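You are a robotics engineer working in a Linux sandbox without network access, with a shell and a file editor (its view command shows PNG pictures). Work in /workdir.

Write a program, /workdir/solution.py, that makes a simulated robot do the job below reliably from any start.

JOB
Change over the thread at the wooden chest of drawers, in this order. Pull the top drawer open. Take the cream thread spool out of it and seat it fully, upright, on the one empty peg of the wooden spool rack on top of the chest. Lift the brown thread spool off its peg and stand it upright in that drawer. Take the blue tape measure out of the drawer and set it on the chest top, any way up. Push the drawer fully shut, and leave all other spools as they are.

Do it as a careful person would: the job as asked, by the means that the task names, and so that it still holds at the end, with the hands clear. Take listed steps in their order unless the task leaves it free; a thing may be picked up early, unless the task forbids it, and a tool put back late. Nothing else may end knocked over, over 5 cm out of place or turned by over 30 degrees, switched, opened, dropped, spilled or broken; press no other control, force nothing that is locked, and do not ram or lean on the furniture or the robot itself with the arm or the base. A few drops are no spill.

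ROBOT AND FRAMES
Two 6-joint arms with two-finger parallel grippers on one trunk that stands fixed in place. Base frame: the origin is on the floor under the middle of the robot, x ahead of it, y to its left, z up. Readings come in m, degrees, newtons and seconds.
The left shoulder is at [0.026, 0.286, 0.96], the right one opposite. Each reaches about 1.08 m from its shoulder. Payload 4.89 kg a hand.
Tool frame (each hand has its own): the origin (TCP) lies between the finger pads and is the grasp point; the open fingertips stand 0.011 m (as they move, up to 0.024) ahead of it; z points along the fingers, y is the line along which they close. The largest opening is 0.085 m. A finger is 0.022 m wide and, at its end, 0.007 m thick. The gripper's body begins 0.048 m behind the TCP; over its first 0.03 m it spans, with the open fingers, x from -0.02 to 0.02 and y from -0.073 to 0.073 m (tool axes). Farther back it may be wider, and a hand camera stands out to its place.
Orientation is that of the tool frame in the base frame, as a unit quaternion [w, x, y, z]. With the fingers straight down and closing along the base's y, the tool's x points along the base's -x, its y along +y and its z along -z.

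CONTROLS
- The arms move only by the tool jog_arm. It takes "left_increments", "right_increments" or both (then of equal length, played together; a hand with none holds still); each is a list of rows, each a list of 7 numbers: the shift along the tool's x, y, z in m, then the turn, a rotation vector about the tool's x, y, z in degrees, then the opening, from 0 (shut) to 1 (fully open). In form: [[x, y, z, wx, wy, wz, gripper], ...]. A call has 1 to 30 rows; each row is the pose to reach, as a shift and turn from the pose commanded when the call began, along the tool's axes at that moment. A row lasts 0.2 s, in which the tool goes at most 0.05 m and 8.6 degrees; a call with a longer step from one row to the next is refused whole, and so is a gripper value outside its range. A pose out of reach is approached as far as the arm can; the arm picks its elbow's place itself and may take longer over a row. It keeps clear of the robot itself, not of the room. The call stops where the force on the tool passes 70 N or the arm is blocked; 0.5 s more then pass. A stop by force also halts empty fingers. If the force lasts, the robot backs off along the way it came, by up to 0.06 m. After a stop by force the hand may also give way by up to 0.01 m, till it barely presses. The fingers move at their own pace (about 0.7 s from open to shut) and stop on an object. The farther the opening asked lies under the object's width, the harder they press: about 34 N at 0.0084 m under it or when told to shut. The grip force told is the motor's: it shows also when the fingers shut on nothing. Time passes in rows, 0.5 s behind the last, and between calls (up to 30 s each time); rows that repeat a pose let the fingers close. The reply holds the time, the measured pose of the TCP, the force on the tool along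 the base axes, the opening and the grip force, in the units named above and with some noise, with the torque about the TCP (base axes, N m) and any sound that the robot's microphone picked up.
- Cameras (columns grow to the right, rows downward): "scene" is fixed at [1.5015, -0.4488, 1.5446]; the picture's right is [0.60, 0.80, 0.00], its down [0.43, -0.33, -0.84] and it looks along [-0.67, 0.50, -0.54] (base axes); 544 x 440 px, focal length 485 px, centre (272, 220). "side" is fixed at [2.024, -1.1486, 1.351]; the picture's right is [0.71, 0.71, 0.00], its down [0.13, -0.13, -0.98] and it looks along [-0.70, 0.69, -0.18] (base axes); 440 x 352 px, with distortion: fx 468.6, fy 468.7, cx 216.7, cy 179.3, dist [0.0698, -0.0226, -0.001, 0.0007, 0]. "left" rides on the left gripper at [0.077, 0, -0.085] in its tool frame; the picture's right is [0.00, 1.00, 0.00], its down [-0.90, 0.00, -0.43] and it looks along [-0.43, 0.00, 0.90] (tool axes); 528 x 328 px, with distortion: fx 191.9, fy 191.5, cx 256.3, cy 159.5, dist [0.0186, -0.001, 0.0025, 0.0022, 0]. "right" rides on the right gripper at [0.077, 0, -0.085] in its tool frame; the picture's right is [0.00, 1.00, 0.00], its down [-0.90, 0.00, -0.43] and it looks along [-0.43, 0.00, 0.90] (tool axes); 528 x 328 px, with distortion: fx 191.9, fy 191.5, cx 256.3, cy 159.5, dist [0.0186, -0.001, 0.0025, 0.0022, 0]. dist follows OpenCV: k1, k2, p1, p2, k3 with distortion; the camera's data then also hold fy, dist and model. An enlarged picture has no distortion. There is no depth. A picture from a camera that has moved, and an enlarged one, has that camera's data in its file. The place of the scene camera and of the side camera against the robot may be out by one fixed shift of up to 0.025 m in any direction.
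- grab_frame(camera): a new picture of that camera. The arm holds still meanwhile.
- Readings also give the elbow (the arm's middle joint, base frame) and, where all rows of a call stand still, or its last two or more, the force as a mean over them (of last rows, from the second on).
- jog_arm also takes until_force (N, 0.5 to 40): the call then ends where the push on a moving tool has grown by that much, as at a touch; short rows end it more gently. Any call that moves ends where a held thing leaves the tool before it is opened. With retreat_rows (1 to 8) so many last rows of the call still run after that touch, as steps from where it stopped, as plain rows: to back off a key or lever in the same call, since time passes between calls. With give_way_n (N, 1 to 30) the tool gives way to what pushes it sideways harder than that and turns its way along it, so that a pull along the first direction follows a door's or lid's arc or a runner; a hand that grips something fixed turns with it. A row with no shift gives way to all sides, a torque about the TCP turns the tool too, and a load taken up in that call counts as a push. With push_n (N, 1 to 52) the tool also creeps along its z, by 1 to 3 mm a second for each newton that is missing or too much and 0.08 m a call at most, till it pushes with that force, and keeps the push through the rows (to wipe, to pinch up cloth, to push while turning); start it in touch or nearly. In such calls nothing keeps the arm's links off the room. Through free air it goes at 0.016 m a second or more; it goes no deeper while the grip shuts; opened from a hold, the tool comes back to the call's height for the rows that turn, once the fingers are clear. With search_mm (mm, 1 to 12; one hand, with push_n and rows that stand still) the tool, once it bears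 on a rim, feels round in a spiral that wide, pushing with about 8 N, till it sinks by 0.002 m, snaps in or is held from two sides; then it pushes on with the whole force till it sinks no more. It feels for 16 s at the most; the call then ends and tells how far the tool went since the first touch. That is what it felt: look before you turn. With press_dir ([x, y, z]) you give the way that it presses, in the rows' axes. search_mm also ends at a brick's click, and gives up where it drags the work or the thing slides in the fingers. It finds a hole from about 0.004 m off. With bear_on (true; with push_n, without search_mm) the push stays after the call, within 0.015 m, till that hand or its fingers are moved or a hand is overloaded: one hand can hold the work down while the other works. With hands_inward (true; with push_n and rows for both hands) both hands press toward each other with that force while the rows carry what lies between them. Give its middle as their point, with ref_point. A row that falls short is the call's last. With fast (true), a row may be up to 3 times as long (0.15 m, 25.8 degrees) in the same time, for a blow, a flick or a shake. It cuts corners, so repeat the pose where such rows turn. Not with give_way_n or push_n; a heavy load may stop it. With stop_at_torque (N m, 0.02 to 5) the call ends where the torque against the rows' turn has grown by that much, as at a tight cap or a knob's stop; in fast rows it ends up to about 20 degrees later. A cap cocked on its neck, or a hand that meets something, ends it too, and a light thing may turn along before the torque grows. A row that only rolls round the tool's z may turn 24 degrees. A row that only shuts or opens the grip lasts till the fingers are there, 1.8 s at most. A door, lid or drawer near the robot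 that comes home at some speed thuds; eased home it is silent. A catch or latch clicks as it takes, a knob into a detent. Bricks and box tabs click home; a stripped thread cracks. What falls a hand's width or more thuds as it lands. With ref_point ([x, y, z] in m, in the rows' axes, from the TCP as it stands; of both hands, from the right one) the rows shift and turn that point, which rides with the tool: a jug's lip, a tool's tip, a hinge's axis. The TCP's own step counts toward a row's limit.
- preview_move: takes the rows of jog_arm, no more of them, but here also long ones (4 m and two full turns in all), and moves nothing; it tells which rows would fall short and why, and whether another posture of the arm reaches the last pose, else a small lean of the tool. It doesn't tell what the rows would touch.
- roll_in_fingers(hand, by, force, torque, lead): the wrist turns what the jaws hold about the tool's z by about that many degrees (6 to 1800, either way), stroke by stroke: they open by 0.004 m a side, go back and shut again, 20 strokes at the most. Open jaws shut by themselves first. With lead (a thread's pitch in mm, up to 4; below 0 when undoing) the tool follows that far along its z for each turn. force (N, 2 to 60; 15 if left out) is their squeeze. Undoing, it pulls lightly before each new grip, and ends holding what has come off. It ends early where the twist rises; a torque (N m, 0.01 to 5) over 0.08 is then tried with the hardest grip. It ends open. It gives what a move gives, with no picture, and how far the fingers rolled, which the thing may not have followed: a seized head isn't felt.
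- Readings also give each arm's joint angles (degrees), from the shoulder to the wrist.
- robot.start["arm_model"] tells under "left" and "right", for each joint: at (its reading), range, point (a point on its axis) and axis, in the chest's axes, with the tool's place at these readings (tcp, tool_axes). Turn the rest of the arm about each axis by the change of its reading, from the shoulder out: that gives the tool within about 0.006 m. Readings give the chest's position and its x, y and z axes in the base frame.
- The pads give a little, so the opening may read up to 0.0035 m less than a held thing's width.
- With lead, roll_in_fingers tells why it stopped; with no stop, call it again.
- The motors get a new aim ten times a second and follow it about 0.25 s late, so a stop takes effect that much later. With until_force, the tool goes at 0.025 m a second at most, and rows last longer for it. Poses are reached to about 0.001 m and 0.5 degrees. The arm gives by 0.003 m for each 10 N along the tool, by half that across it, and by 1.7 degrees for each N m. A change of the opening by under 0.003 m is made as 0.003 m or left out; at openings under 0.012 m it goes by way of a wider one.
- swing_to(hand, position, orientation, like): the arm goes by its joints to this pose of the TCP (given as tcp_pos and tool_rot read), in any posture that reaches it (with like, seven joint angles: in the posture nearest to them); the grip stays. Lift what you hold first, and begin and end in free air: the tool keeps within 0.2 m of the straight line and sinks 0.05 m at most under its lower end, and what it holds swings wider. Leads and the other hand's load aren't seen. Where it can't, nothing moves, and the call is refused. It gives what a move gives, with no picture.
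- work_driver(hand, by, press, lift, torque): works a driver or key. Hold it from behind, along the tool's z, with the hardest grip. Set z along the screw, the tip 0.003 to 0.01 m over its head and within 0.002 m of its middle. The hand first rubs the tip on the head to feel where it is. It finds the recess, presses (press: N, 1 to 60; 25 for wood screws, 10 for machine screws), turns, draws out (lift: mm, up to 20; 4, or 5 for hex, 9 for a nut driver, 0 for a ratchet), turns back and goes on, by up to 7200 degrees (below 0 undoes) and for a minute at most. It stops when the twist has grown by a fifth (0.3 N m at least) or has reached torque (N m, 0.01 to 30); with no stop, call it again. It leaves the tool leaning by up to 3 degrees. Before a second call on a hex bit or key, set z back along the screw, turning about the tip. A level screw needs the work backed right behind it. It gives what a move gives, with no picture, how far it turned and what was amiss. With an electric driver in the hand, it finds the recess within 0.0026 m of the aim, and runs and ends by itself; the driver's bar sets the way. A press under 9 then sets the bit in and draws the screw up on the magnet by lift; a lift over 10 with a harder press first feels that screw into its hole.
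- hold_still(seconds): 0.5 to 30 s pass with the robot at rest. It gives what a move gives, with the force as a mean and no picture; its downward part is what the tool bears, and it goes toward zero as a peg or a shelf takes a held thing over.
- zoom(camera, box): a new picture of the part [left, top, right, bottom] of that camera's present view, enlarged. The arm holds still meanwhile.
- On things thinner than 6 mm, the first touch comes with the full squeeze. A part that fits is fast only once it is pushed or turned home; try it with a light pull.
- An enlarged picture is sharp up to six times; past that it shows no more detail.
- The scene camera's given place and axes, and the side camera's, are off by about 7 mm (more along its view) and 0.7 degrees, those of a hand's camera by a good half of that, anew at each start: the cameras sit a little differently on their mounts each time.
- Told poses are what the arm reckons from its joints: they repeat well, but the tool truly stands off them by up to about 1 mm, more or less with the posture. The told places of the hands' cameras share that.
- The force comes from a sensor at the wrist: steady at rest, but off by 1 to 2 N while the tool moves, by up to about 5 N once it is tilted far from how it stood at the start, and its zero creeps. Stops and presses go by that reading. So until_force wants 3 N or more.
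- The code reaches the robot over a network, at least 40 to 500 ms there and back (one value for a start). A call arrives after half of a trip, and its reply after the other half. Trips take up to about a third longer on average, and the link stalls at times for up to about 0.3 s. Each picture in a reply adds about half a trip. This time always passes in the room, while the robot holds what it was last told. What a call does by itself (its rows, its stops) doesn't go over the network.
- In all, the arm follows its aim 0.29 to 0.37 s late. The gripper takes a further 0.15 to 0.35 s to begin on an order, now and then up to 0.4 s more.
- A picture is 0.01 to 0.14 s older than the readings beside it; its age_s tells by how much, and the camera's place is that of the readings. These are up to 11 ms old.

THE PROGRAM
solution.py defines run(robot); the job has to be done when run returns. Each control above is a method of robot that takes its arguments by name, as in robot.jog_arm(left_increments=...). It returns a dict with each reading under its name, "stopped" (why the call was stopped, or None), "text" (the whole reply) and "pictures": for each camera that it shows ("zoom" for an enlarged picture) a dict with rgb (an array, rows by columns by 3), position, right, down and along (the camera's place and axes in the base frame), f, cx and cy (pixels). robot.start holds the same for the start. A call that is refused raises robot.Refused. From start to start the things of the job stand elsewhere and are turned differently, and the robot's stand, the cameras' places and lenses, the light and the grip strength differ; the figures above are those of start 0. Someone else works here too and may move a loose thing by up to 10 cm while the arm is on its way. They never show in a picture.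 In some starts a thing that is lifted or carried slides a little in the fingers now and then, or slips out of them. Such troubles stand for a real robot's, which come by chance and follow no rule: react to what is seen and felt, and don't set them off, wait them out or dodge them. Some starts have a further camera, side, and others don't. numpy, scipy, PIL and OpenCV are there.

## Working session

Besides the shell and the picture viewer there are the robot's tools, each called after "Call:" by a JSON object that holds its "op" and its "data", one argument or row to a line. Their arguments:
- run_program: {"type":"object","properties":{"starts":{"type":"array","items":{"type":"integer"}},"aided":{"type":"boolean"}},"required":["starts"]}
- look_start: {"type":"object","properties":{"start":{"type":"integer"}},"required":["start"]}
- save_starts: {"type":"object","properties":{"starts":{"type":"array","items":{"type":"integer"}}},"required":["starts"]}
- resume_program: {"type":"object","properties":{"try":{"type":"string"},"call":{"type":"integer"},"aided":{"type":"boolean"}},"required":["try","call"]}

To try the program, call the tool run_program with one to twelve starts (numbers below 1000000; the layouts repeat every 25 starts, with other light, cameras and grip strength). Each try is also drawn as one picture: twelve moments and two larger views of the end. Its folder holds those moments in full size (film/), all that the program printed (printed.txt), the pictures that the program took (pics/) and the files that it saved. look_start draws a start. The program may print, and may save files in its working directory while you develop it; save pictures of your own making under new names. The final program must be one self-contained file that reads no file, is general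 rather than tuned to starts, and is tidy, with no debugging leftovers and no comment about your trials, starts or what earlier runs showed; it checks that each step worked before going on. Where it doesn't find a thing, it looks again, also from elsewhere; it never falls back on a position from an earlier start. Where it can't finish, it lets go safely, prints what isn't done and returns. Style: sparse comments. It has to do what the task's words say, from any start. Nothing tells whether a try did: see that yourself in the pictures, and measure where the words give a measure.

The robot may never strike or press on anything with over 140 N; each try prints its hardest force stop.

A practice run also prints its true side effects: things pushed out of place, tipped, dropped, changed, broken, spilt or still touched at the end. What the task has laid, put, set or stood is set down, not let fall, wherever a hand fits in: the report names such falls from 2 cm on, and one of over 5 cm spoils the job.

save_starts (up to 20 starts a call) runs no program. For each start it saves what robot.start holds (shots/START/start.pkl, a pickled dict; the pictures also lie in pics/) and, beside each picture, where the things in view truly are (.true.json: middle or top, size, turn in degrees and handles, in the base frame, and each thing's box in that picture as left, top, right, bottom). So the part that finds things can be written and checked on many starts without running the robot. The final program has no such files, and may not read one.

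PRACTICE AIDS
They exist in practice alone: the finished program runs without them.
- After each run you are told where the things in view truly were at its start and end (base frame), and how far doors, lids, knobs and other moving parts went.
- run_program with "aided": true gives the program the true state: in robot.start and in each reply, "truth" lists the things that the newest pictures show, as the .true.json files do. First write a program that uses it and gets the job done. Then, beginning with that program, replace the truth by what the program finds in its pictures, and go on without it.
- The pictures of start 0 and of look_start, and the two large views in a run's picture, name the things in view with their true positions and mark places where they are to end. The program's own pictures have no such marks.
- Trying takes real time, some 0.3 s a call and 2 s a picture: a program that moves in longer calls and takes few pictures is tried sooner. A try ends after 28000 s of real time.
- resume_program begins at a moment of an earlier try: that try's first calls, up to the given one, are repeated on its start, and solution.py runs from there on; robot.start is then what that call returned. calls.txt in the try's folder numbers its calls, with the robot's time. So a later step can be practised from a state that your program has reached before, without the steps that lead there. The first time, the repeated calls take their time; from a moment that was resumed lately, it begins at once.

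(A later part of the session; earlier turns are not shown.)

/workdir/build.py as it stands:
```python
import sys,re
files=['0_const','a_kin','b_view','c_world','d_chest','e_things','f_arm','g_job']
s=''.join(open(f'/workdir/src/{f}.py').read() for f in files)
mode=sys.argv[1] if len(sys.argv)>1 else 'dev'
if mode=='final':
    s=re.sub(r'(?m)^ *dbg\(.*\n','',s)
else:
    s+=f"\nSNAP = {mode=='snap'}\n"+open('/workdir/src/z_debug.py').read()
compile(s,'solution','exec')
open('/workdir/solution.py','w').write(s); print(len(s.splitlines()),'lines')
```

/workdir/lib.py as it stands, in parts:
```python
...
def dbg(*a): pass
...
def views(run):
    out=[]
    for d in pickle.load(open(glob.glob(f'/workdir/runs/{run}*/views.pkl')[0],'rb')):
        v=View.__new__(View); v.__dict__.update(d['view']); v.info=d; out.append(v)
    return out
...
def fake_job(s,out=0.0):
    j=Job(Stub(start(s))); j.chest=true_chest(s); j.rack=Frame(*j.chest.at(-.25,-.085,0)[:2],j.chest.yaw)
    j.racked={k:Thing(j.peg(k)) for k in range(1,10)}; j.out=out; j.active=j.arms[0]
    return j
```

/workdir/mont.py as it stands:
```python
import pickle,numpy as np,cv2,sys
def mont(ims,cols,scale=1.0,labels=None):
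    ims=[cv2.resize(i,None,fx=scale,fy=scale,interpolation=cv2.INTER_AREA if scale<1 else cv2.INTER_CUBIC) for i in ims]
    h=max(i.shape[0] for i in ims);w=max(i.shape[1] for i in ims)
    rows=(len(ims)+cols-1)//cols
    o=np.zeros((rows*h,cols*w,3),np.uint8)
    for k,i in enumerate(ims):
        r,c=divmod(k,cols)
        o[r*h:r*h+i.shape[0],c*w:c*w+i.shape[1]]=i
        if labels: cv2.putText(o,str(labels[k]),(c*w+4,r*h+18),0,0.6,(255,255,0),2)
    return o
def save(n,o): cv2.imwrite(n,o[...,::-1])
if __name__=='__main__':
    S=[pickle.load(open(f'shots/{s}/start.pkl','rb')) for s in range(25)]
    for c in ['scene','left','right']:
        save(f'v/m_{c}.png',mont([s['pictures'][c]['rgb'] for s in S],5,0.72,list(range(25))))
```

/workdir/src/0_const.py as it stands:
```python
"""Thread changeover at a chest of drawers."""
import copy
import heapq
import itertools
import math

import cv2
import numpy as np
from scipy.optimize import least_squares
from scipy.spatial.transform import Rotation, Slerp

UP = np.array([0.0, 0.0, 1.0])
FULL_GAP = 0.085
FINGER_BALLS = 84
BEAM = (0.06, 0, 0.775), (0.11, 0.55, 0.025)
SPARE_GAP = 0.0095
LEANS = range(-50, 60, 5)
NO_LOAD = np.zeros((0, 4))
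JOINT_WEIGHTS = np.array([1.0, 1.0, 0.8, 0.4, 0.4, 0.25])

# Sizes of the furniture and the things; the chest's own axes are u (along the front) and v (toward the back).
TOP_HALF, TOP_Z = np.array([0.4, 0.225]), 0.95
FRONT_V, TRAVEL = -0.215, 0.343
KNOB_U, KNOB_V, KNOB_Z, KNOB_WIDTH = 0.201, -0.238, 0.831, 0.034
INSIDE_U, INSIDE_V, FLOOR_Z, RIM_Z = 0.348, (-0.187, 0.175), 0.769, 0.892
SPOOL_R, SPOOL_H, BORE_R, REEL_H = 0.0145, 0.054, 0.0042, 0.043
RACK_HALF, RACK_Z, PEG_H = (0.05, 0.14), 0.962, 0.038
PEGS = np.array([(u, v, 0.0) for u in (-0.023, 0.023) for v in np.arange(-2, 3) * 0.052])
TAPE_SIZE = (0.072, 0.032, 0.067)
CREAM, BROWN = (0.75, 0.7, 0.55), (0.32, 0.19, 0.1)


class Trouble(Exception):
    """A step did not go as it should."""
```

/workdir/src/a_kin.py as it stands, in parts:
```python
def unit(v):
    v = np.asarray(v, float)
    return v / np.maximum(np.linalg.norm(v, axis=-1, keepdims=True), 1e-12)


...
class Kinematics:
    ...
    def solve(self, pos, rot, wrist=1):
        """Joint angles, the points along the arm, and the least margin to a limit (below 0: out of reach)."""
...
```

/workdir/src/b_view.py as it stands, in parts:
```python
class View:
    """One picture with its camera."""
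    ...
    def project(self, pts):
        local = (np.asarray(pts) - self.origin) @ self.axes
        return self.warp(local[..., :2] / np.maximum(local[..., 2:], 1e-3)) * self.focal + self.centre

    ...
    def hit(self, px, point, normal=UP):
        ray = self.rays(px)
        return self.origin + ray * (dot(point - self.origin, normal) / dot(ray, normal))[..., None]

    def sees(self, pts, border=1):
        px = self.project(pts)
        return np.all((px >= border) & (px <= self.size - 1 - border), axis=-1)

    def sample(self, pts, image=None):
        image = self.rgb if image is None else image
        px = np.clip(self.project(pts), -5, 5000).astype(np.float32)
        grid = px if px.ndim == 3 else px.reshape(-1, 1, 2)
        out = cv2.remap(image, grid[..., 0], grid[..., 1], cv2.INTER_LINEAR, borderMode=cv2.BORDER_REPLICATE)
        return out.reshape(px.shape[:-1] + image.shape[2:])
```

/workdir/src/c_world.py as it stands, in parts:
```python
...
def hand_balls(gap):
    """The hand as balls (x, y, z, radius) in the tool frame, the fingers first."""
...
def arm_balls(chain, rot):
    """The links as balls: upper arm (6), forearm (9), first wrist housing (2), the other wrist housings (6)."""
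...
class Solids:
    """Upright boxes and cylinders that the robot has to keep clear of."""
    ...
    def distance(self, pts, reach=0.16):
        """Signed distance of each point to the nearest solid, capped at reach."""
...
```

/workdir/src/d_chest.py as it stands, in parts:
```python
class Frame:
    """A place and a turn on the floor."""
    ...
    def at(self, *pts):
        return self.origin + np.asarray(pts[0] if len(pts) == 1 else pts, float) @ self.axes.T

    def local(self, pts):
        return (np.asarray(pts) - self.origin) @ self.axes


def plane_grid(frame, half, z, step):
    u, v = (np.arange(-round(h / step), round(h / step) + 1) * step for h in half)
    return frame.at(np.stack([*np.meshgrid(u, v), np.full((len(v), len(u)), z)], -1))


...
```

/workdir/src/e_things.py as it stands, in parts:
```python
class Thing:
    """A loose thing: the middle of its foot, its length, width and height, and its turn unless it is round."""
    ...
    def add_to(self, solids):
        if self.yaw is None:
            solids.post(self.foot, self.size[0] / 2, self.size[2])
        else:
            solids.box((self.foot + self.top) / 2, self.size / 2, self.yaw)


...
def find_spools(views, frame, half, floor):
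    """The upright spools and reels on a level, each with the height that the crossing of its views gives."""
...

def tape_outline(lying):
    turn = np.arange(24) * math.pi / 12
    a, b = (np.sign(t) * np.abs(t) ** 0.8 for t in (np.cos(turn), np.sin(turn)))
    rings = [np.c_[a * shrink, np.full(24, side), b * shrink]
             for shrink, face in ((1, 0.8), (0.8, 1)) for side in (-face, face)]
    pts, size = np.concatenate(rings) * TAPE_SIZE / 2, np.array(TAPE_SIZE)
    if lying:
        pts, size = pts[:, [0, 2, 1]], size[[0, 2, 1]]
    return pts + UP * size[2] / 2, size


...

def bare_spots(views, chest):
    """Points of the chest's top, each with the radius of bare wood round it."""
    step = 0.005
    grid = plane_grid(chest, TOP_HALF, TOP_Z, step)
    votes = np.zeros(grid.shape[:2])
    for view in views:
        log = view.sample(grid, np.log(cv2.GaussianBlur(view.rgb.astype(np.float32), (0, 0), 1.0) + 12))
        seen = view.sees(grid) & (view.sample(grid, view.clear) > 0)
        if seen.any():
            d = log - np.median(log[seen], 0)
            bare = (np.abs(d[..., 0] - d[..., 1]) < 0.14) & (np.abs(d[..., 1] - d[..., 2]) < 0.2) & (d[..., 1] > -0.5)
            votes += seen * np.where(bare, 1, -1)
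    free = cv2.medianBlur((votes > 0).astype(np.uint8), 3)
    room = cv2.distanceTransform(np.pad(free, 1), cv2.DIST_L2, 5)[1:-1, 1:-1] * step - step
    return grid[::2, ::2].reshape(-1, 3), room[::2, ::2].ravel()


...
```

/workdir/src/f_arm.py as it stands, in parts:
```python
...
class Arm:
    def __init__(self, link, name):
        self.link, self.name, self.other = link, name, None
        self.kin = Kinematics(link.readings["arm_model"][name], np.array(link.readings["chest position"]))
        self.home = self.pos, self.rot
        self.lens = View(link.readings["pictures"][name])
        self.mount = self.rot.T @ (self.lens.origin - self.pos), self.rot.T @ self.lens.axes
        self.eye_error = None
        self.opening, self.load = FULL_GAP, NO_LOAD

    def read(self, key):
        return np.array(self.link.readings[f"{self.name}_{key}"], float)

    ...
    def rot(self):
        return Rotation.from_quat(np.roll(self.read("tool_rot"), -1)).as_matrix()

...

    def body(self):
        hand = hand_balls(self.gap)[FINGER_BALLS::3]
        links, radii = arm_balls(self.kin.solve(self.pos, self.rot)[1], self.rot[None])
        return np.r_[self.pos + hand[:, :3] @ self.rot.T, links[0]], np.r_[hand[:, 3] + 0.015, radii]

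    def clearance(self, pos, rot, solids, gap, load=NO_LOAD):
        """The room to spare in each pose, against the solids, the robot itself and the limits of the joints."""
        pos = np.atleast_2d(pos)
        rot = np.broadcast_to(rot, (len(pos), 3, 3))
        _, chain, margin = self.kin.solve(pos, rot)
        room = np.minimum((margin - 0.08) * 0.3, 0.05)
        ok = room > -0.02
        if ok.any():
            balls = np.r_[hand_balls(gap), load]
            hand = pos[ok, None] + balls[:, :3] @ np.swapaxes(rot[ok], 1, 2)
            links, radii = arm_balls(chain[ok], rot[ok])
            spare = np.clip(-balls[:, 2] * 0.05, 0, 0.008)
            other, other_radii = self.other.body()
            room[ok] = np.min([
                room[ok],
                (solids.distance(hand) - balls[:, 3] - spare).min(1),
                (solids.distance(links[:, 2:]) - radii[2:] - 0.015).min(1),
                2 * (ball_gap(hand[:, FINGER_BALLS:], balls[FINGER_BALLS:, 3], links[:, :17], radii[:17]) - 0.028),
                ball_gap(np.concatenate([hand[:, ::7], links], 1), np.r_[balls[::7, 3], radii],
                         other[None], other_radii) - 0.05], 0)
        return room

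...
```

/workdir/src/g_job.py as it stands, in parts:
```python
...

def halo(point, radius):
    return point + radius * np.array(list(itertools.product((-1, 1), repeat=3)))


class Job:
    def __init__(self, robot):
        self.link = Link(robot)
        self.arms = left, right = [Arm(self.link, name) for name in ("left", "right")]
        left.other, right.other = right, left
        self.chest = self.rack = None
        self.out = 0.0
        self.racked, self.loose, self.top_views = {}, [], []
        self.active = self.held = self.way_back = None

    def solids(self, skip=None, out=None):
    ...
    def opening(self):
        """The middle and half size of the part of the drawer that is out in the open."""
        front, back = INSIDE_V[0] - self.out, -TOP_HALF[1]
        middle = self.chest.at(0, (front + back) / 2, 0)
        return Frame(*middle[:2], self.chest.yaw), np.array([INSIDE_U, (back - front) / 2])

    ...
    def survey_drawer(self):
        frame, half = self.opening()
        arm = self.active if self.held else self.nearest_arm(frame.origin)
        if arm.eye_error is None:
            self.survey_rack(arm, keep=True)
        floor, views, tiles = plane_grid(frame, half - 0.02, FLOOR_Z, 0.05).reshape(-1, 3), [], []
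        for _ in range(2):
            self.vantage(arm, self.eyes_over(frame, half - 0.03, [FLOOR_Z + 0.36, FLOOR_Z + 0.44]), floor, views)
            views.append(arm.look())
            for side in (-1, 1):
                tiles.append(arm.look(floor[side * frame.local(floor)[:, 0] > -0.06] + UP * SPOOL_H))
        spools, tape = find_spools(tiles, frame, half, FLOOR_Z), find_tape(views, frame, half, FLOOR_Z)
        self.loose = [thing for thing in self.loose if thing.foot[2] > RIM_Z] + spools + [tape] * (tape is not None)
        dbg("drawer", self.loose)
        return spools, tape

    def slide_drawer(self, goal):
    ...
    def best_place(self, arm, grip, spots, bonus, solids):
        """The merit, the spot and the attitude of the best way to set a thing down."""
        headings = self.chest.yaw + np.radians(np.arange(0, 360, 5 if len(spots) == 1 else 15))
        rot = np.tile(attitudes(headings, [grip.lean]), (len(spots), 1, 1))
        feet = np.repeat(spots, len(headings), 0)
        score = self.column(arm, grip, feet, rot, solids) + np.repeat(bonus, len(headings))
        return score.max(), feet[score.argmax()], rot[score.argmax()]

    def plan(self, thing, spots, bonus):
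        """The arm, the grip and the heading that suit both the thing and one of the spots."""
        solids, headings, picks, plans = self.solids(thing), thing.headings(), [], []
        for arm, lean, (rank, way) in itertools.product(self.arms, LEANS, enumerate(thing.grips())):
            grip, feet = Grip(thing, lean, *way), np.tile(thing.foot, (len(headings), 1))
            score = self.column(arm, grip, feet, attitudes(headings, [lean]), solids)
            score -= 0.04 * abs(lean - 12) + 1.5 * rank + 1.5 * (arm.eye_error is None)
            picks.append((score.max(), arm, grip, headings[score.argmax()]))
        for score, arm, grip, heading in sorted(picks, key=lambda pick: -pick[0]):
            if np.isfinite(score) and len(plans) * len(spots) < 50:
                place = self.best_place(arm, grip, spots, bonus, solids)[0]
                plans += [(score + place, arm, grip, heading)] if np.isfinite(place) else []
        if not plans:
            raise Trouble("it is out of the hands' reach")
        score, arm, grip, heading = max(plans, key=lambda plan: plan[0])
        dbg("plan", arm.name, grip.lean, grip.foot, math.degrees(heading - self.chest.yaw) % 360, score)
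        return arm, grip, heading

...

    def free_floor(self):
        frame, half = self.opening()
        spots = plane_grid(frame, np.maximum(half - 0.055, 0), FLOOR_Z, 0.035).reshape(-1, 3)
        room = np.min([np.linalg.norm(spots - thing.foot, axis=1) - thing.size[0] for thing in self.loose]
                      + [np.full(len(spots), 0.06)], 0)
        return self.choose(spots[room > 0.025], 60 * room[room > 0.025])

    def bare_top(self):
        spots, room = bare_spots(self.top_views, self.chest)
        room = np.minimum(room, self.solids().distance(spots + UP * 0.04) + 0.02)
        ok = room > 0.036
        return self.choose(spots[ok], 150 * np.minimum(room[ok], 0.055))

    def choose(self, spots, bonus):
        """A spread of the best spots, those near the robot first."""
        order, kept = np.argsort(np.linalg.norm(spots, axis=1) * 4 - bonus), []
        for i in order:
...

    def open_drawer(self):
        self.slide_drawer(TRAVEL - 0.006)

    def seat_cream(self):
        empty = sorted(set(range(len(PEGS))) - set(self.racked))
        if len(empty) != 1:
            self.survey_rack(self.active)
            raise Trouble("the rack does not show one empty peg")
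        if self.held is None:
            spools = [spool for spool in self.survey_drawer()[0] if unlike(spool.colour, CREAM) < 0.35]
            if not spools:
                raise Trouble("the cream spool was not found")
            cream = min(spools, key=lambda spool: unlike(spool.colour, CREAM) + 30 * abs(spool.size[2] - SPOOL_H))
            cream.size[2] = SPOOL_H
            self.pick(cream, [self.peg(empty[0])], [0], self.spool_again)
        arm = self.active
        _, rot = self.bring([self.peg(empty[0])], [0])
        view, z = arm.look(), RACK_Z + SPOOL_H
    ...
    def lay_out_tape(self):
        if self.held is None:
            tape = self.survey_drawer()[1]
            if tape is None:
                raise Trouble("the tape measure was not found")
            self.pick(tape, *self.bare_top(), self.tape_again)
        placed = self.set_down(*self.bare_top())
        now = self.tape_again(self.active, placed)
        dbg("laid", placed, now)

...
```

View /workdir/v/a.png

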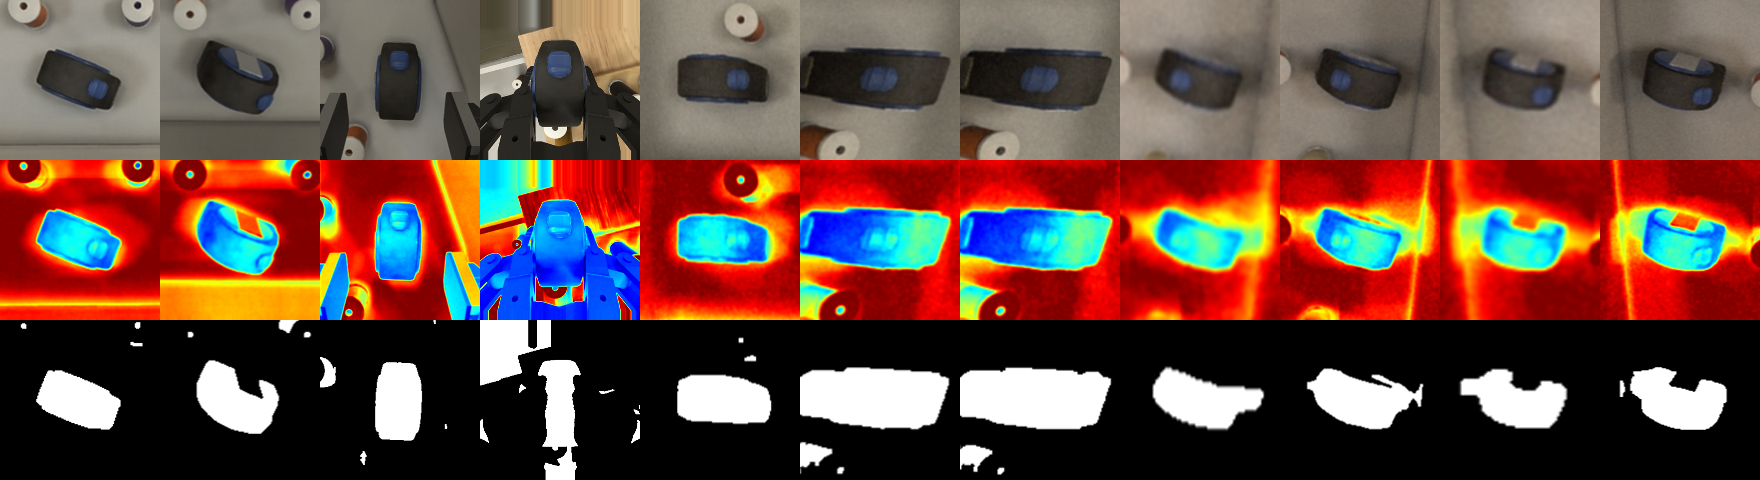

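```bash
cd /workdir; python3 - <<'E'
s=open('src/e_things.py').read()
old=s[s.index("def tape_outline"):s.index("def bare_spots")]
new='''def tape_case(lying, p=(0.0335, 0.0135, 0.026, 0.016, 0.012, 0.034)):
    """Points on the tape measure's case, round above and square below, and its size."""
    turn = np.arange(16) * math.pi / 8
    circle = np.c_[np.cos(turn), np.sin(turn)]
    corners = [(s * (p[5] - p[4]), p[4] - p[0]) + circle[8:] * p[4] for s in (-1, 1)]
    layers = [(np.concatenate([circle * p[0], *corners]), p[1]), (circle * p[2], p[3])]
    pts = np.concatenate([np.insert(profile, 1, s * side, 1) for profile, side in layers for s in (-1, 1)])
    order = [0, 2, 1] if lying else [0, 1, 2]
    size = np.array(TAPE_SIZE)[order]
    return pts[:, order] + UP * size[2] / 2, size


def dark_blue_patch(view, frame, half, floor):
    """The middle of the largest dark patch with blue in it that lies over this part of a level."""
    rgb = cv2.GaussianBlur(view.rgb.astype(np.float32), (0, 0), 0.8)
    grid = plane_grid(frame, half, floor, 0.01)
    seen = view.sees(grid) & (view.sample(grid, view.clear) > 0)
    if seen.sum() < 20:
        return None
    blue = (rgb[..., 2] > 1.15 * rgb[..., 0] + 5) & (rgb[..., 2] > 1.1 * rgb[..., 1])
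    dark = (rgb[..., 0] < 0.5 * np.percentile(view.sample(grid, rgb)[seen, 0], 60)) | blue
    n = max(int(0.008 * view.focal[0] / max(view.origin[2] - floor, 0.1)), 3)
    dark = cv2.morphologyEx(dark.astype(np.uint8) * view.clear, cv2.MORPH_OPEN, np.ones((n, n)))
    best = (0.0007, None)
    for contour in cv2.findContours(dark, cv2.RETR_EXTERNAL, cv2.CHAIN_APPROX_NONE)[0]:
        flat = view.hit(contour[:, 0], UP * (floor + TAPE_SIZE[2] / 2))
        inside = cv2.drawContours(np.zeros_like(dark), [contour], 0, 1, -1) > 0
        area = cv2.contourArea(flat[:, :2].astype(np.float32))
        if best[0] < area < 0.01 and np.all(np.abs(frame.local(flat.mean(0))[:2]) < half) and blue[inside].mean() > 0.02:
            best = (area, flat.mean(0))
    return best[1]


def outline_contrast(view, light, pts, step):
    """How much darker it is just inside the outline of these points than just outside."""
    hull = cv2.convexHull(view.project(pts).astype(np.float32))[:, 0]
    ring = np.r_[hull, hull[:1]]
    along = np.r_[0, np.cumsum(np.linalg.norm(np.diff(ring, axis=0), axis=1))]
    px = np.column_stack([np.interp(np.linspace(0, along[-1], 61), along, axis) for axis in ring.T])
    middles, outward = (px[1:] + px[:-1]) / 2, unit(np.diff(px, axis=0))[:, ::-1] * (step, -step)
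    outer, inner = (cv2.remap(light, (middles + s * outward)[None].astype(np.float32), None, cv2.INTER_LINEAR,
                              borderValue=math.nan)[0] for s in (1, -1))
    contrast = np.clip(outer - inner, -0.2, 0.5)
    return np.nansum(contrast) / max(np.isfinite(contrast).sum(), 42)


def find_tape(views, frame, half, floor):
    """The tape measure, on its edge or flat, from the fit of its case to the edges in the views."""
    patches = [(view, dark_blue_patch(view, frame, half, floor)) for view in views]
    patches = [(view, middle) for view, middle in patches if middle is not None]
    if not patches:
        return None
    guess = patches[-1][1]

    def scorer(blur):
        layers = []
        for view, _ in patches:
            sigma = max(blur * view.focal[0] / np.linalg.norm(view.origin - guess), 0.6)
            light = cv2.GaussianBlur(np.log(view.rgb[..., 0].astype(np.float32) + 12), (0, 0), sigma)
            layers.append((view, np.where(view.clear > 0, light, np.float32(math.nan)), 1.5 * sigma))
        return lambda x, shape: -np.mean([outline_contrast(view, light, Frame(*x).at(shape), step)
                                          for view, light, step in layers])

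    rough, fine, fits = scorer(0.003), scorer(0.001), []
    for lying in (False, True):
        shape, size = tape_case(lying)
        shape = shape + UP * floor
        starts = [(guess[0] + x, guess[1] + y, yaw) for x, y in itertools.product((-0.007, 0, 0.007), repeat=2)
                  for yaw in np.arange(0, math.pi * (1 + lying), math.pi / 8)]
        for x in sorted(starts, key=lambda x: rough(x, shape))[:2]:
            for score, reach in ((rough, 0.004), (fine, 0.0015)):
                simplex = x + np.r_[np.zeros((1, 3)), np.diag([1, 1, 30]) * reach]
                x = minimize(score, x, (shape,), "Nelder-Mead", options={"initial_simplex": simplex, "maxfev": 60}).x
            fits.append((-fine(x, shape), Thing([*x[:2], floor], size, x[2])))
    contrast, tape = max(fits, key=lambda fit: fit[0])
    dbg("tapefit", [round(fit[0], 2) for fit in fits], tape)
    return tape if contrast > 0.2 else None


'''
s=s.replace(old,new)
open('src/e_things.py','w').write(s)
s=open('src/0_const.py').read()
s=s.replace("import least_squares","import least_squares, minimize")
open('src/0_const.py','w').write(s)
E
cat > t12.py <<'E'
from lib import *
import lib
D=[]
for run in ('010_start0','010_start1','010_start5'):
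    for i,v in enumerate(views(run)[:34]):
        t=[t for t in (v.info['truth'] or []) if t['name']=='tape measure']
        if not t: continue
        t=t[0]; p=np.array(t['centre']); d=np.linalg.norm(p-v.origin)
        if not v.sees(p,30) or (v.info['gap']<.035) or v.focal[0]<250: continue
        sg=max(.001*v.focal[0]/d,.6); light=cv2.GaussianBlur(np.log(v.rgb[...,0].astype(np.float32)+12),(0,0),sg); light=np.where(v.clear>0,light,np.float32('nan'))
        D.append([v,light,1.5*sg,np.r_[p[:2],math.radians(t['yaw'])],p[2]-.0335,run,i,p,t['yaw']])
P=np.array([0.0335, 0.0135, 0.026, 0.016, 0.012, 0.034])
sc=lambda d,x,S: outline_contrast(d[0],d[1],Frame(*x).at(S+UP*d[4]),d[2])
for it in range(3):
    S=tape_case(False,P)[0]
    for d in D: d[3]=minimize(lambda x:-sc(d,x,S),d[3],method='Nelder-Mead',options=dict(initial_simplex=d[3]+np.r_[np.zeros((1,3)),np.diag([1,1,30])*.002],maxfev=80)).x
    r=minimize(lambda p:-np.mean([sc(d,d[3],tape_case(False,p)[0]) for d in D]),P,method='Nelder-Mead',options=dict(initial_simplex=P+np.r_[np.zeros((1,6)),np.eye(6)*.002],maxfev=200)); P=r.x; print(P*1000,r.fun)
ims=[]; S=tape_case(False,P)[0]
for d in D:
    v=d[0]; im=v.rgb.copy(); h=cv2.convexHull(v.project(Frame(*d[3]).at(S+UP*d[4])).astype('f4'))
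    cv2.polylines(im,[(h*16).astype('i4')],True,(255,0,0),1,cv2.LINE_AA,4)
    c=v.project(d[7]); r=int(v.focal[0]*.06/np.linalg.norm(d[7]-v.origin))
    ims.append(cv2.resize(cv2.getRectSubPix(im,(2*r,2*r),(float(c[0]),float(c[1]))),(220,220),interpolation=cv2.INTER_CUBIC))
    print(d[5:7],((d[3][:2]-d[7][:2])*1000).round(1),round(math.degrees(d[3][2])-d[8],1),round(sc(d,d[3],S),2))
save('v/a.png',mont(ims,8))
E
python3 t12.py
```

```text
[33.8004 13.8325 23.4619 17.9932 17.1077 36.8805] -0.37093539555867516
[33.8271 14.4817 22.8798 18.5264 17.1904 36.987 ] -0.4327486207750108
[33.8175 15.0689 22.0702 18.607  17.5079 37.0962] -0.4455064498053656
['010_start0', 9] [-2.3 -0.5] 2.3 0.5
['010_start0', 12] [-1.1  0.9] 2.2 0.43
['010_start0', 24] [2.9 2.1] 0.7 0.49
['010_start0', 27] [-1.2  0.1] 1.7 0.43
['010_start0', 29] [-1.3  2.7] 1.4 0.5
['010_start0', 32] [ 1.5 -0.9] 0.3 0.45
['010_start1', 6] [-0.5  0.2] -0.0 0.49
['010_start1', 9] [-0.7  1.2] 1.7 0.46
['010_start1', 21] [-0.5  0.1] -2.0 0.42
['010_start1', 24] [-0.1  1.8] 0.3 0.48
['010_start1', 27] [-0.2  1.8] 1.0 0.48
['010_start1', 30] [0.  1.4] -0.4 0.4
['010_start1', 33] [0.2 1.3] -0.2 0.4
['010_start5', 9] [0.8 1.2] -1.3 0.39
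['010_start5', 12] [ 2.1 -1.2] 2.4 0.36
```

View /workdir/v/a.png

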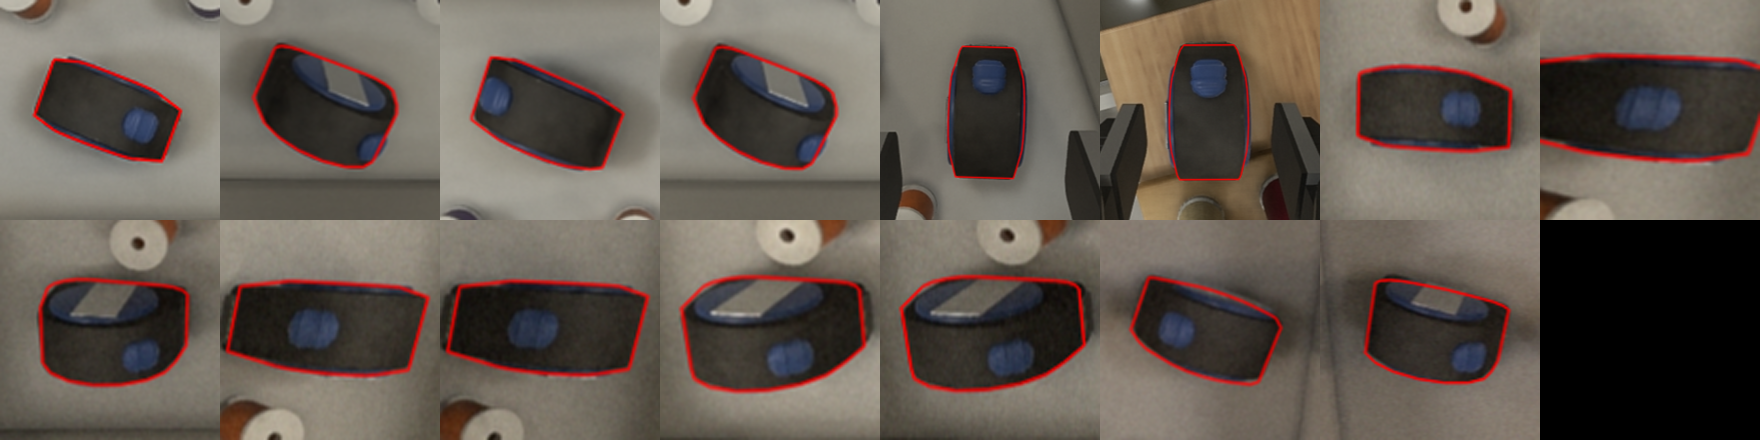

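```bash
cd /workdir; python3 - <<'E'
s=open('src/e_things.py').read()
old=s[s.index("def tape_case"):s.index("    pts = np.concatenate([np.insert")]
new='''def tape_case(lying):
    """Points on the tape measure's case, round above and squarer below, and its size."""
    turn = np.arange(16) * math.pi / 8
    circle = np.c_[np.cos(turn), np.sin(turn)]
    corners = [(s * 0.0205, -0.018) + circle[8:] * 0.016 for s in (-1, 1)]
    layers = [(np.concatenate([circle * 0.034, *corners]), 0.015), (circle * 0.024, 0.018)]
'''
s=s.replace(old,new)
open('src/e_things.py','w').write(s)

s=open('src/f_arm.py').read()
old=s[s.index("    def body(self):"):s.index("    def clearance")]
s=s.replace(old,"")
s=s.replace("        self.link, self.name, self.other = link, name, None\n","        self.link, self.name, self.other = link, name, None\n")
s=s.replace("        self.lens = View(","""        hand = hand_balls(FULL_GAP)[FINGER_BALLS::3]
        links, radii = arm_balls(self.kin.solve(*self.home)[1], self.rot[None])
        self.parked = np.r_[self.pos + hand[:, :3] @ self.rot.T, links[0]], np.r_[hand[:, 3] + 0.015, radii]
        self.lens = View(""")
s=s.replace("self.other.body()","self.other.parked")
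open('src/f_arm.py','w').write(s)

s=open('src/g_job.py').read()
old=s[s.index("    def free_floor"):s.index("    def open_drawer")]
new='''    def free_floor(self):
        """Free spots on the drawer's floor, and a bonus for the room round each."""
        frame, half = self.opening()
        spots, others = plane_grid(frame, np.maximum(half - 0.045, 0), FLOOR_Z, 0.02).reshape(-1, 3), Solids()
        for thing in self.loose:
            thing.add_to(others)
        room = others.distance(spots + UP * 0.02, 0.07)
        return spots[room > 0.038], 60 * room[room > 0.038]

    def bare_top(self):
        """Spots of bare wood on the chest's top, and a bonus for the room round each."""
        spots, room = bare_spots(self.top_views, self.chest)
        room = np.minimum(room, self.solids().distance(spots + UP * 0.04) + 0.02)
        return spots[room > 0.036], 150 * np.minimum(room[room > 0.036], 0.055)

'''
s=s.replace(old,new)
s=s.replace('''        headings = self.chest.yaw + np.radians(np.arange(0, 360, 5 if len(spots) == 1 else 15))
''','''        spots, bonus = spread(np.array(spots), np.array(bonus), arm.kin.foot)
        headings = self.chest.yaw + np.radians(np.arange(0, 360, 5 if len(spots) == 1 else 15))
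''')
s=s.replace("if np.isfinite(score) and len(plans) * len(spots) < 50:","if np.isfinite(score) and len(plans) < (40 if len(spots) == 1 else 4):")
s=s.replace('''def halo(point''','''def spread(spots, bonus, base):
    """A few of the best spots, well apart, those near the arm's base first."""
    kept = []
    for i in np.argsort(8 * np.linalg.norm(spots - base, axis=1) - bonus):
        if len(kept) < 14 and all(np.linalg.norm(spots[i] - spots[k]) > 0.05 for k in kept):
            kept.append(i)
    if not kept:
        raise Trouble("there is no free place for it")
    return spots[kept], bonus[kept]


def halo(point''')
s=s.replace("self.racked, self.loose, self.top_views = {}, [], []","self.racked, self.loose, self.top_views, self.tape = {}, [], [], None")
s=s.replace('''        spools, tape = find_spools(tiles, frame, half, FLOOR_Z), find_tape(views, frame, half, FLOOR_Z)
        self.loose = [thing for thing in self.loose if thing.foot[2] > RIM_Z] + spools + [tape] * (tape is not None)
        dbg("drawer", self.loose)
        return spools, tape
''','''        spools, self.tape = find_spools(tiles, frame, half, FLOOR_Z), find_tape(tiles, frame, half, FLOOR_Z)
        self.loose = [thing for thing in self.loose if thing.foot[2] > RIM_Z] + spools + [self.tape] * bool(self.tape)
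        dbg("drawer", self.loose)
        return spools
''')
s=s.replace("self.survey_drawer()[0]","self.survey_drawer()")
s=s.replace('''            tape = self.survey_drawer()[1]
''','''            if self.tape is None:
                self.survey_drawer()
            tape, self.tape = self.tape, None
''')
open('src/g_job.py','w').write(s)
E
cat > t13.py <<'E'
from lib import *
for run,s,I in (('010_start0',0,((8,9,11,12),(29,))),('010_start1',1,((5,6,8,9),(20,21,23,24),(27,))),('010_start5',5,((9,10,12,13),))):
    V=views(run); j=fake_job(s,.338); fr,half=j.opening()
    for ii in I:
        t=time.time(); T=find_tape([V[i] for i in ii],fr,half,FLOOR_Z); tt=[t for i in ii for t in V[i].info['truth'] if t['name']=='tape measure'][0]
        print(run,ii,T and (T.foot,T.size,math.degrees(T.yaw)),tt['centre'],tt['yaw'],time.time()-t)
E
python3 t13.py; python3 build.py snap
```

```text
010_start0 (8, 9, 11, 12) (array([ 0.7934, -0.1644,  0.769 ]), array([0.072, 0.032, 0.067]), 158.11428212223626) [0.795, -0.164, 0.803] -23.0 2.003251314163208
010_start0 (29,) (array([ 0.7927, -0.1612,  0.769 ]), array([0.072, 0.032, 0.067]), 157.48163855658257) [0.795, -0.164, 0.803] -23.0 0.5504841804504395
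010_start1 (5, 6, 8, 9) (array([0.6885, 0.4732, 0.769 ]), array([0.072, 0.032, 0.067]), 43.419573628294174) [0.689, 0.472, 0.803] -138.0 2.206428050994873
010_start1 (20, 21, 23, 24) (array([0.6892, 0.4735, 0.769 ]), array([0.072, 0.032, 0.067]), 42.4611586615988) [0.689, 0.472, 0.803] -138.0 2.2613608837127686
010_start1 (27,) (array([0.6889, 0.4738, 0.769 ]), array([0.072, 0.032, 0.067]), 43.24495916102642) [0.689, 0.472, 0.803] -138.0 0.4229886531829834
010_start5 (9, 10, 12, 13) (array([ 0.7241, -0.0894,  0.769 ]), array([0.072, 0.032, 0.067]), 163.9078826349198) [0.723, -0.09, 0.803] -15.0 0.8454828262329102
1393 lines
```

Call:
{"op": "run_program", "data": {
  "starts": [1,5,2,4,8,18],
  "aided": true
}}

```text
start 1: the program ran to its end; ended at 227 s after 97 calls; force stops 0; side effects: none; picture: runs/011_start1/film.png
truly, at the start (base frame, m): top notions chest drawer middle [0.797, 0.051, 0.81], slid to 0.0 (shut 0.0, open 0.343); free peg top [0.904, 0.33, 0.962], turned -135.0 degrees; thread spool middle [1.019, 0.151, 0.989], turned -135.0 degrees; notions chest top top [0.845, 0.004, 0.95], turned -135.0 degrees; measuring jug middle [0.704, -0.138, 1.022], turned -135.0 degrees; fabric offcut middle [0.847, 0.012, 0.951], its own corners [[1.019, -0.011, 0.95], [0.847, 0.175, 0.952], [0.692, 0.04, 0.951], [0.864, -0.145, 0.955]], 100% lying open
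truly, at the end (base frame, m): top notions chest drawer middle [0.797, 0.051, 0.81], slid to -0.0 (shut 0.0, open 0.343); thread spool middle [0.904, 0.331, 0.989], turned 160.0 degrees; free peg top [0.904, 0.33, 0.962], turned -135.0 degrees; thread spool middle [0.816, -0.051, 0.796], turned 105.0 degrees; tape measure middle [0.792, 0.2, 0.983], turned -165.0 degrees; notions chest top top [0.845, 0.004, 0.95], turned -135.0 degrees; measuring jug middle [0.704, -0.138, 1.022], turned -135.0 degrees; fabric offcut middle [0.847, 0.012, 0.951], its own corners [[1.019, -0.011, 0.95], [0.847, 0.175, 0.952], [0.692, 0.04, 0.951], [0.864, -0.145, 0.955]], 100% lying open
truly, parts that move: top notions chest drawer slides from 0 (shut) to 343 (open) mm: 0 at the start, 0 to 335.9 on the way, -0 at the end; second notions chest drawer slides from 0 (shut) to 343 (open) mm: 0 at the start, 0 to 0 on the way, 0 at the end
find_chest: the views of the rack disagree
Done.

start 5: the program ran to its end; ended at 284 s after 111 calls; force stops 0; side effects: none; picture: runs/011_start5/film.png
truly, at the start (base frame, m): top notions chest drawer middle [1.0, 0.228, 0.81], slid to 0.0 (shut 0.0, open 0.343); free peg top [0.727, 0.106, 0.962], turned 0.0 degrees; thread spool middle [0.773, 0.314, 0.989], turned 0.0 degrees; notions chest top top [1.0, 0.295, 0.95], turned 0.0 degrees; thread spool middle [0.727, 0.262, 0.989], turned 0.0 degrees; thread spool middle [0.727, 0.314, 0.989], turned 0.0 degrees; thread spool middle [0.727, 0.21, 0.989], turned 0.0 degrees; thread spool middle [0.727, 0.158, 0.989], turned 0.0 degrees; thread spool middle [0.773, 0.262, 0.989], turned 0.0 degrees; thread spool middle [0.773, 0.21, 0.989], turned 0.0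 degrees; spool rack middle [0.75, 0.21, 0.975], turned 0.0 degrees; thread spool middle [0.773, 0.158, 0.989], turned 0.0 degrees; thread spool middle [0.773, 0.106, 0.989], turned 0.0 degrees
truly, at the end (base frame, m): top notions chest drawer middle [1.0, 0.228, 0.81], slid to 0.0 (shut 0.0, open 0.343); thread spool middle [0.728, 0.108, 0.989], turned -12.0 degrees; free peg top [0.727, 0.106, 0.962], turned 0.0 degrees; thread spool middle [0.7, 0.355, 0.796], turned 114.0 degrees; tape measure middle [0.661, 0.129, 0.983], turned -165.0 degrees; notions chest top top [1.0, 0.295, 0.95], turned 0.0 degrees; thread spool middle [0.727, 0.262, 0.989], turned 0.0 degrees; thread spool middle [0.726, 0.314, 0.989], turned 0.0 degrees; thread spool middle [0.727, 0.21, 0.989], turned 0.0 degrees; thread spool middle [0.727, 0.158, 0.989], turned 0.0 degrees; thread spool middle [0.773, 0.263, 0.989], turned 0.0 degrees; thread spool middle [0.773, 0.211, 0.989], turned 0.0 degrees; spool rack middle [0.75, 0.211, 0.975], turned 0.0 degrees; thread spool middle [0.773, 0.159, 0.989], turned 0.0 degrees; thread spool middle [0.773, 0.107, 0.989], turned 0.0 degrees
truly, parts that move: top notions chest drawer slides from 0 (shut) to 343 (open) mm: 0 at the start, 0 to 337.6 on the way, 0 at the end; second notions chest drawer slides from 0 (shut) to 343 (open) mm: 0 at the start, 0 to 0 on the way, 0 at the end
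shut_drawer: the drawer did not go all the way
Done.

start 2: the program ran to its end; ended at 272 s after 92 calls; force stops 0; side effects: none; picture: runs/011_start2/film.png
truly, at the start (base frame, m): top notions chest drawer middle [0.797, 0.051, 0.81], slid to 0.0 (shut 0.0, open 0.343); free peg top [0.904, 0.33, 0.962], turned -135.0 degrees; thread spool middle [1.019, 0.151, 0.989], turned -135.0 degrees; notions chest top top [0.845, 0.004, 0.95], turned -135.0 degrees; measuring jug middle [0.704, -0.138, 1.022], turned -135.0 degrees
truly, at the end (base frame, m): top notions chest drawer middle [0.797, 0.051, 0.81], slid to 0.0 (shut 0.0, open 0.343); thread spool middle [0.904, 0.329, 0.989], turned -45.0 degrees; free peg top [0.904, 0.33, 0.962], turned -135.0 degrees; thread spool middle [0.865, 0.214, 0.796], turned 15.0 degrees; tape measure middle [0.836, 0.228, 0.983], turned 29.0 degrees; notions chest top top [0.845, 0.004, 0.95], turned -135.0 degrees; measuring jug middle [0.704, -0.138, 1.022], turned -135.0 degrees
truly, parts that move: top notions chest drawer slides from 0 (shut) to 343 (open) mm: 0 at the start, 0 to 336.4 on the way, 0 at the end; second notions chest drawer slides from 0 (shut) to 343 (open) mm: 0 at the start, 0 to 0 on the way, 0 at the end
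Done.

start 4: the program ran to its end; ended at 154 s after 64 calls; force stops 0; side effects: none; picture: runs/011_start4/film.png
truly, at the start (base frame, m): top notions chest drawer middle [0.797, 0.051, 0.81], slid to -0.0 (shut 0.0, open 0.343); free peg top [0.904, 0.33, 0.962], turned -135.0 degrees; thread spool middle [1.019, 0.151, 0.989], turned -135.0 degrees; notions chest top top [0.845, 0.004, 0.95], turned -135.0 degrees; measuring jug middle [0.704, -0.138, 1.022], turned -135.0 degrees; fabric offcut middle [0.847, 0.012, 0.951], its own corners [[1.019, -0.011, 0.95], [0.847, 0.175, 0.952], [0.692, 0.04, 0.951], [0.864, -0.145, 0.955]], 100% lying open
truly, at the end (base frame, m): top notions chest drawer middle [0.558, 0.29, 0.81], slid to 0.338 (shut 0.0, open 0.343); thread spool middle [0.904, 0.331, 0.989], turned -163.0 degrees; free peg top [0.904, 0.33, 0.962], turned -135.0 degrees; thread spool middle [1.019, 0.151, 0.989], turned -135.0 degrees; top notions chest drawer inside top [0.602, 0.247, 0.769], turned -135.0 degrees; tape measure middle [0.77, 0.447, 0.803], turned -14.0 degrees; notions chest top top [0.845, 0.004, 0.95], turned -135.0 degrees; measuring jug middle [0.704, -0.138, 1.022], turned -135.0 degrees; silk reel middle [0.425, 0.141, 0.791], turned 135.0 degrees; fabric offcut middle [0.847, 0.012, 0.951], its own corners [[1.019, -0.011, 0.95], [0.847, 0.175, 0.952], [0.692, 0.04, 0.951], [0.864, -0.145, 0.955]], 100% lying open; silk reel middle [0.566, 0.282, 0.791], turned 135.0 degrees
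truly, parts that move: top notions chest drawer slides from 0 (shut) to 343 (open) mm: -0 at the start, -0 to 338 on the way, 338 at the end; second notions chest drawer slides from 0 (shut) to 343 (open) mm: 0 at the start, 0 to 0 on the way, 0 at the end
seat_cream: the rack does not show one empty peg
seat_cream: the spool is not on its peg
seat_cream: the rack does not show one empty peg
seat_cream: the rack does not show one empty peg
seat_cream: the rack does not show one empty peg
Not done: seat the cream spool; stand the brown spool in the drawer; set the tape measure on the top; shut the drawer

start 8: the program ran to its end; ended at 278 s after 109 calls; force stops 0; side effects: none; picture: runs/011_start8/film.png
truly, at the start (base frame, m): top notions chest drawer middle [1.0, 0.228, 0.81], slid to 0.0 (shut 0.0, open 0.343); free peg top [0.727, 0.106, 0.962], turned 0.0 degrees; thread spool middle [0.773, 0.314, 0.989], turned 0.0 degrees; notions chest top top [1.0, 0.295, 0.95], turned 0.0 degrees; thread spool middle [0.727, 0.21, 0.989], turned 0.0 degrees; thread spool middle [0.727, 0.262, 0.989], turned 0.0 degrees; thread spool middle [0.727, 0.158, 0.989], turned 0.0 degrees; thread spool middle [0.727, 0.314, 0.989], turned 0.0 degrees; thread spool middle [0.773, 0.21, 0.989], turned 0.0 degrees; thread spool middle [0.773, 0.262, 0.989], turned 0.0 degrees; spool rack middle [0.75, 0.21, 0.975], turned 0.0 degrees; thread spool middle [0.773, 0.158, 0.989], turned 0.0 degrees; thread spool middle [0.773, 0.106, 0.989], turned 0.0 degrees
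truly, at the end (base frame, m): top notions chest drawer middle [1.0, 0.228, 0.81], slid to 0.0 (shut 0.0, open 0.343); thread spool middle [0.727, 0.106, 0.989], turned -43.0 degrees; free peg top [0.727, 0.106, 0.962], turned 0.0 degrees; thread spool middle [0.7, 0.297, 0.796], turned 160.0 degrees; tape measure middle [0.661, 0.129, 0.983], turned -135.0 degrees; notions chest top top [1.0, 0.295, 0.95], turned 0.0 degrees; thread spool middle [0.727, 0.21, 0.989], turned 0.0 degrees; thread spool middle [0.727, 0.262, 0.989], turned 0.0 degrees; thread spool middle [0.727, 0.158, 0.989], turned 0.0 degrees; thread spool middle [0.727, 0.314, 0.989], turned 0.0 degrees; thread spool middle [0.773, 0.21, 0.989], turned 0.0 degrees; thread spool middle [0.773, 0.262, 0.989], turned 0.0 degrees; spool rack middle [0.75, 0.21, 0.975], turned 0.0 degrees; thread spool middle [0.773, 0.158, 0.989], turned 0.0 degrees; thread spool middle [0.773, 0.106, 0.989], turned 0.0 degrees
truly, parts that move: top notions chest drawer slides from 0 (shut) to 343 (open) mm: 0 at the start, 0 to 338.7 on the way, 0 at the end; second notions chest drawer slides from 0 (shut) to 343 (open) mm: 0 at the start, 0 to 0 on the way, 0 at the end
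shut_drawer: the drawer did not go all the way
Done.

start 18: the program ran to its end; ended at 320 s after 126 calls; force stops 0; side effects: spool brown tipped; spool gold was pushed out of place; picture: runs/011_start18/film.png
truly, at the start (base frame, m): top notions chest drawer middle [0.9, 0.228, 0.81], slid to 0.0 (shut 0.0, open 0.343); free peg top [0.627, 0.106, 0.962], turned 0.0 degrees; thread spool middle [0.673, 0.314, 0.989], turned 0.0 degrees; notions chest top top [0.9, 0.295, 0.95], turned 0.0 degrees; thread spool middle [0.627, 0.158, 0.989], turned 0.0 degrees; thread spool middle [0.627, 0.21, 0.989], turned 0.0 degrees; thread spool middle [0.627, 0.262, 0.989], turned 0.0 degrees; thread spool middle [0.627, 0.314, 0.989], turned 0.0 degrees; thread spool middle [0.673, 0.158, 0.989], turned 0.0 degrees; thread spool middle [0.673, 0.21, 0.989], turned 0.0 degrees
truly, at the end (base frame, m): top notions chest drawer middle [0.9, 0.228, 0.81], slid to 0.0 (shut 0.0, open 0.343); thread spool middle [0.627, 0.106, 0.989], turned 161.0 degrees; free peg top [0.627, 0.106, 0.962], turned 0.0 degrees; thread spool middle [0.955, 0.409, 0.783], turned 173.0 degrees; tape measure middle [0.751, 0.128, 0.983], turned 1.0 degrees; notions chest top top [0.9, 0.295, 0.95], turned 0.0 degrees; thread spool middle [0.627, 0.158, 0.989], turned 0.0 degrees; thread spool middle [0.627, 0.21, 0.989], turned 0.0 degrees; thread spool middle [0.627, 0.262, 0.989], turned 0.0 degrees; thread spool middle [0.627, 0.314, 0.989], turned 0.0 degrees; thread spool middle [0.673, 0.158, 0.989], turned 0.0 degrees; thread spool middle [0.673, 0.21, 0.989], turned 0.0 degrees
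truly, parts that move: top notions chest drawer slides from 0 (shut) to 343 (open) mm: 0 at the start, 0 to 340 on the way, 0 at the end; second notions chest drawer slides from 0 (shut) to 343 (open) mm: 0 at the start, 0 to 0 on the way, 0 at the end
stow_brown: the left arm was stopped: stopped in row 13 (left hand): the held thing left the tool; the commanded pose is now the measured one
shut_drawer: the drawer did not go all the way
shut_drawer: the drawer did not go all the way
Done.
```

```bash
cd /workdir; for d in runs/011_*; do echo $d $(tail -1 $d/log.txt | cut -c1-14); done
```

```text
runs/011_start1 [97 226 388]
runs/011_start18 [126 320 540]
runs/011_start2 [92 272 429]
runs/011_start4 [64 154 257]
runs/011_start5 [111 284 466]
runs/011_start8 [109 277 439]
```

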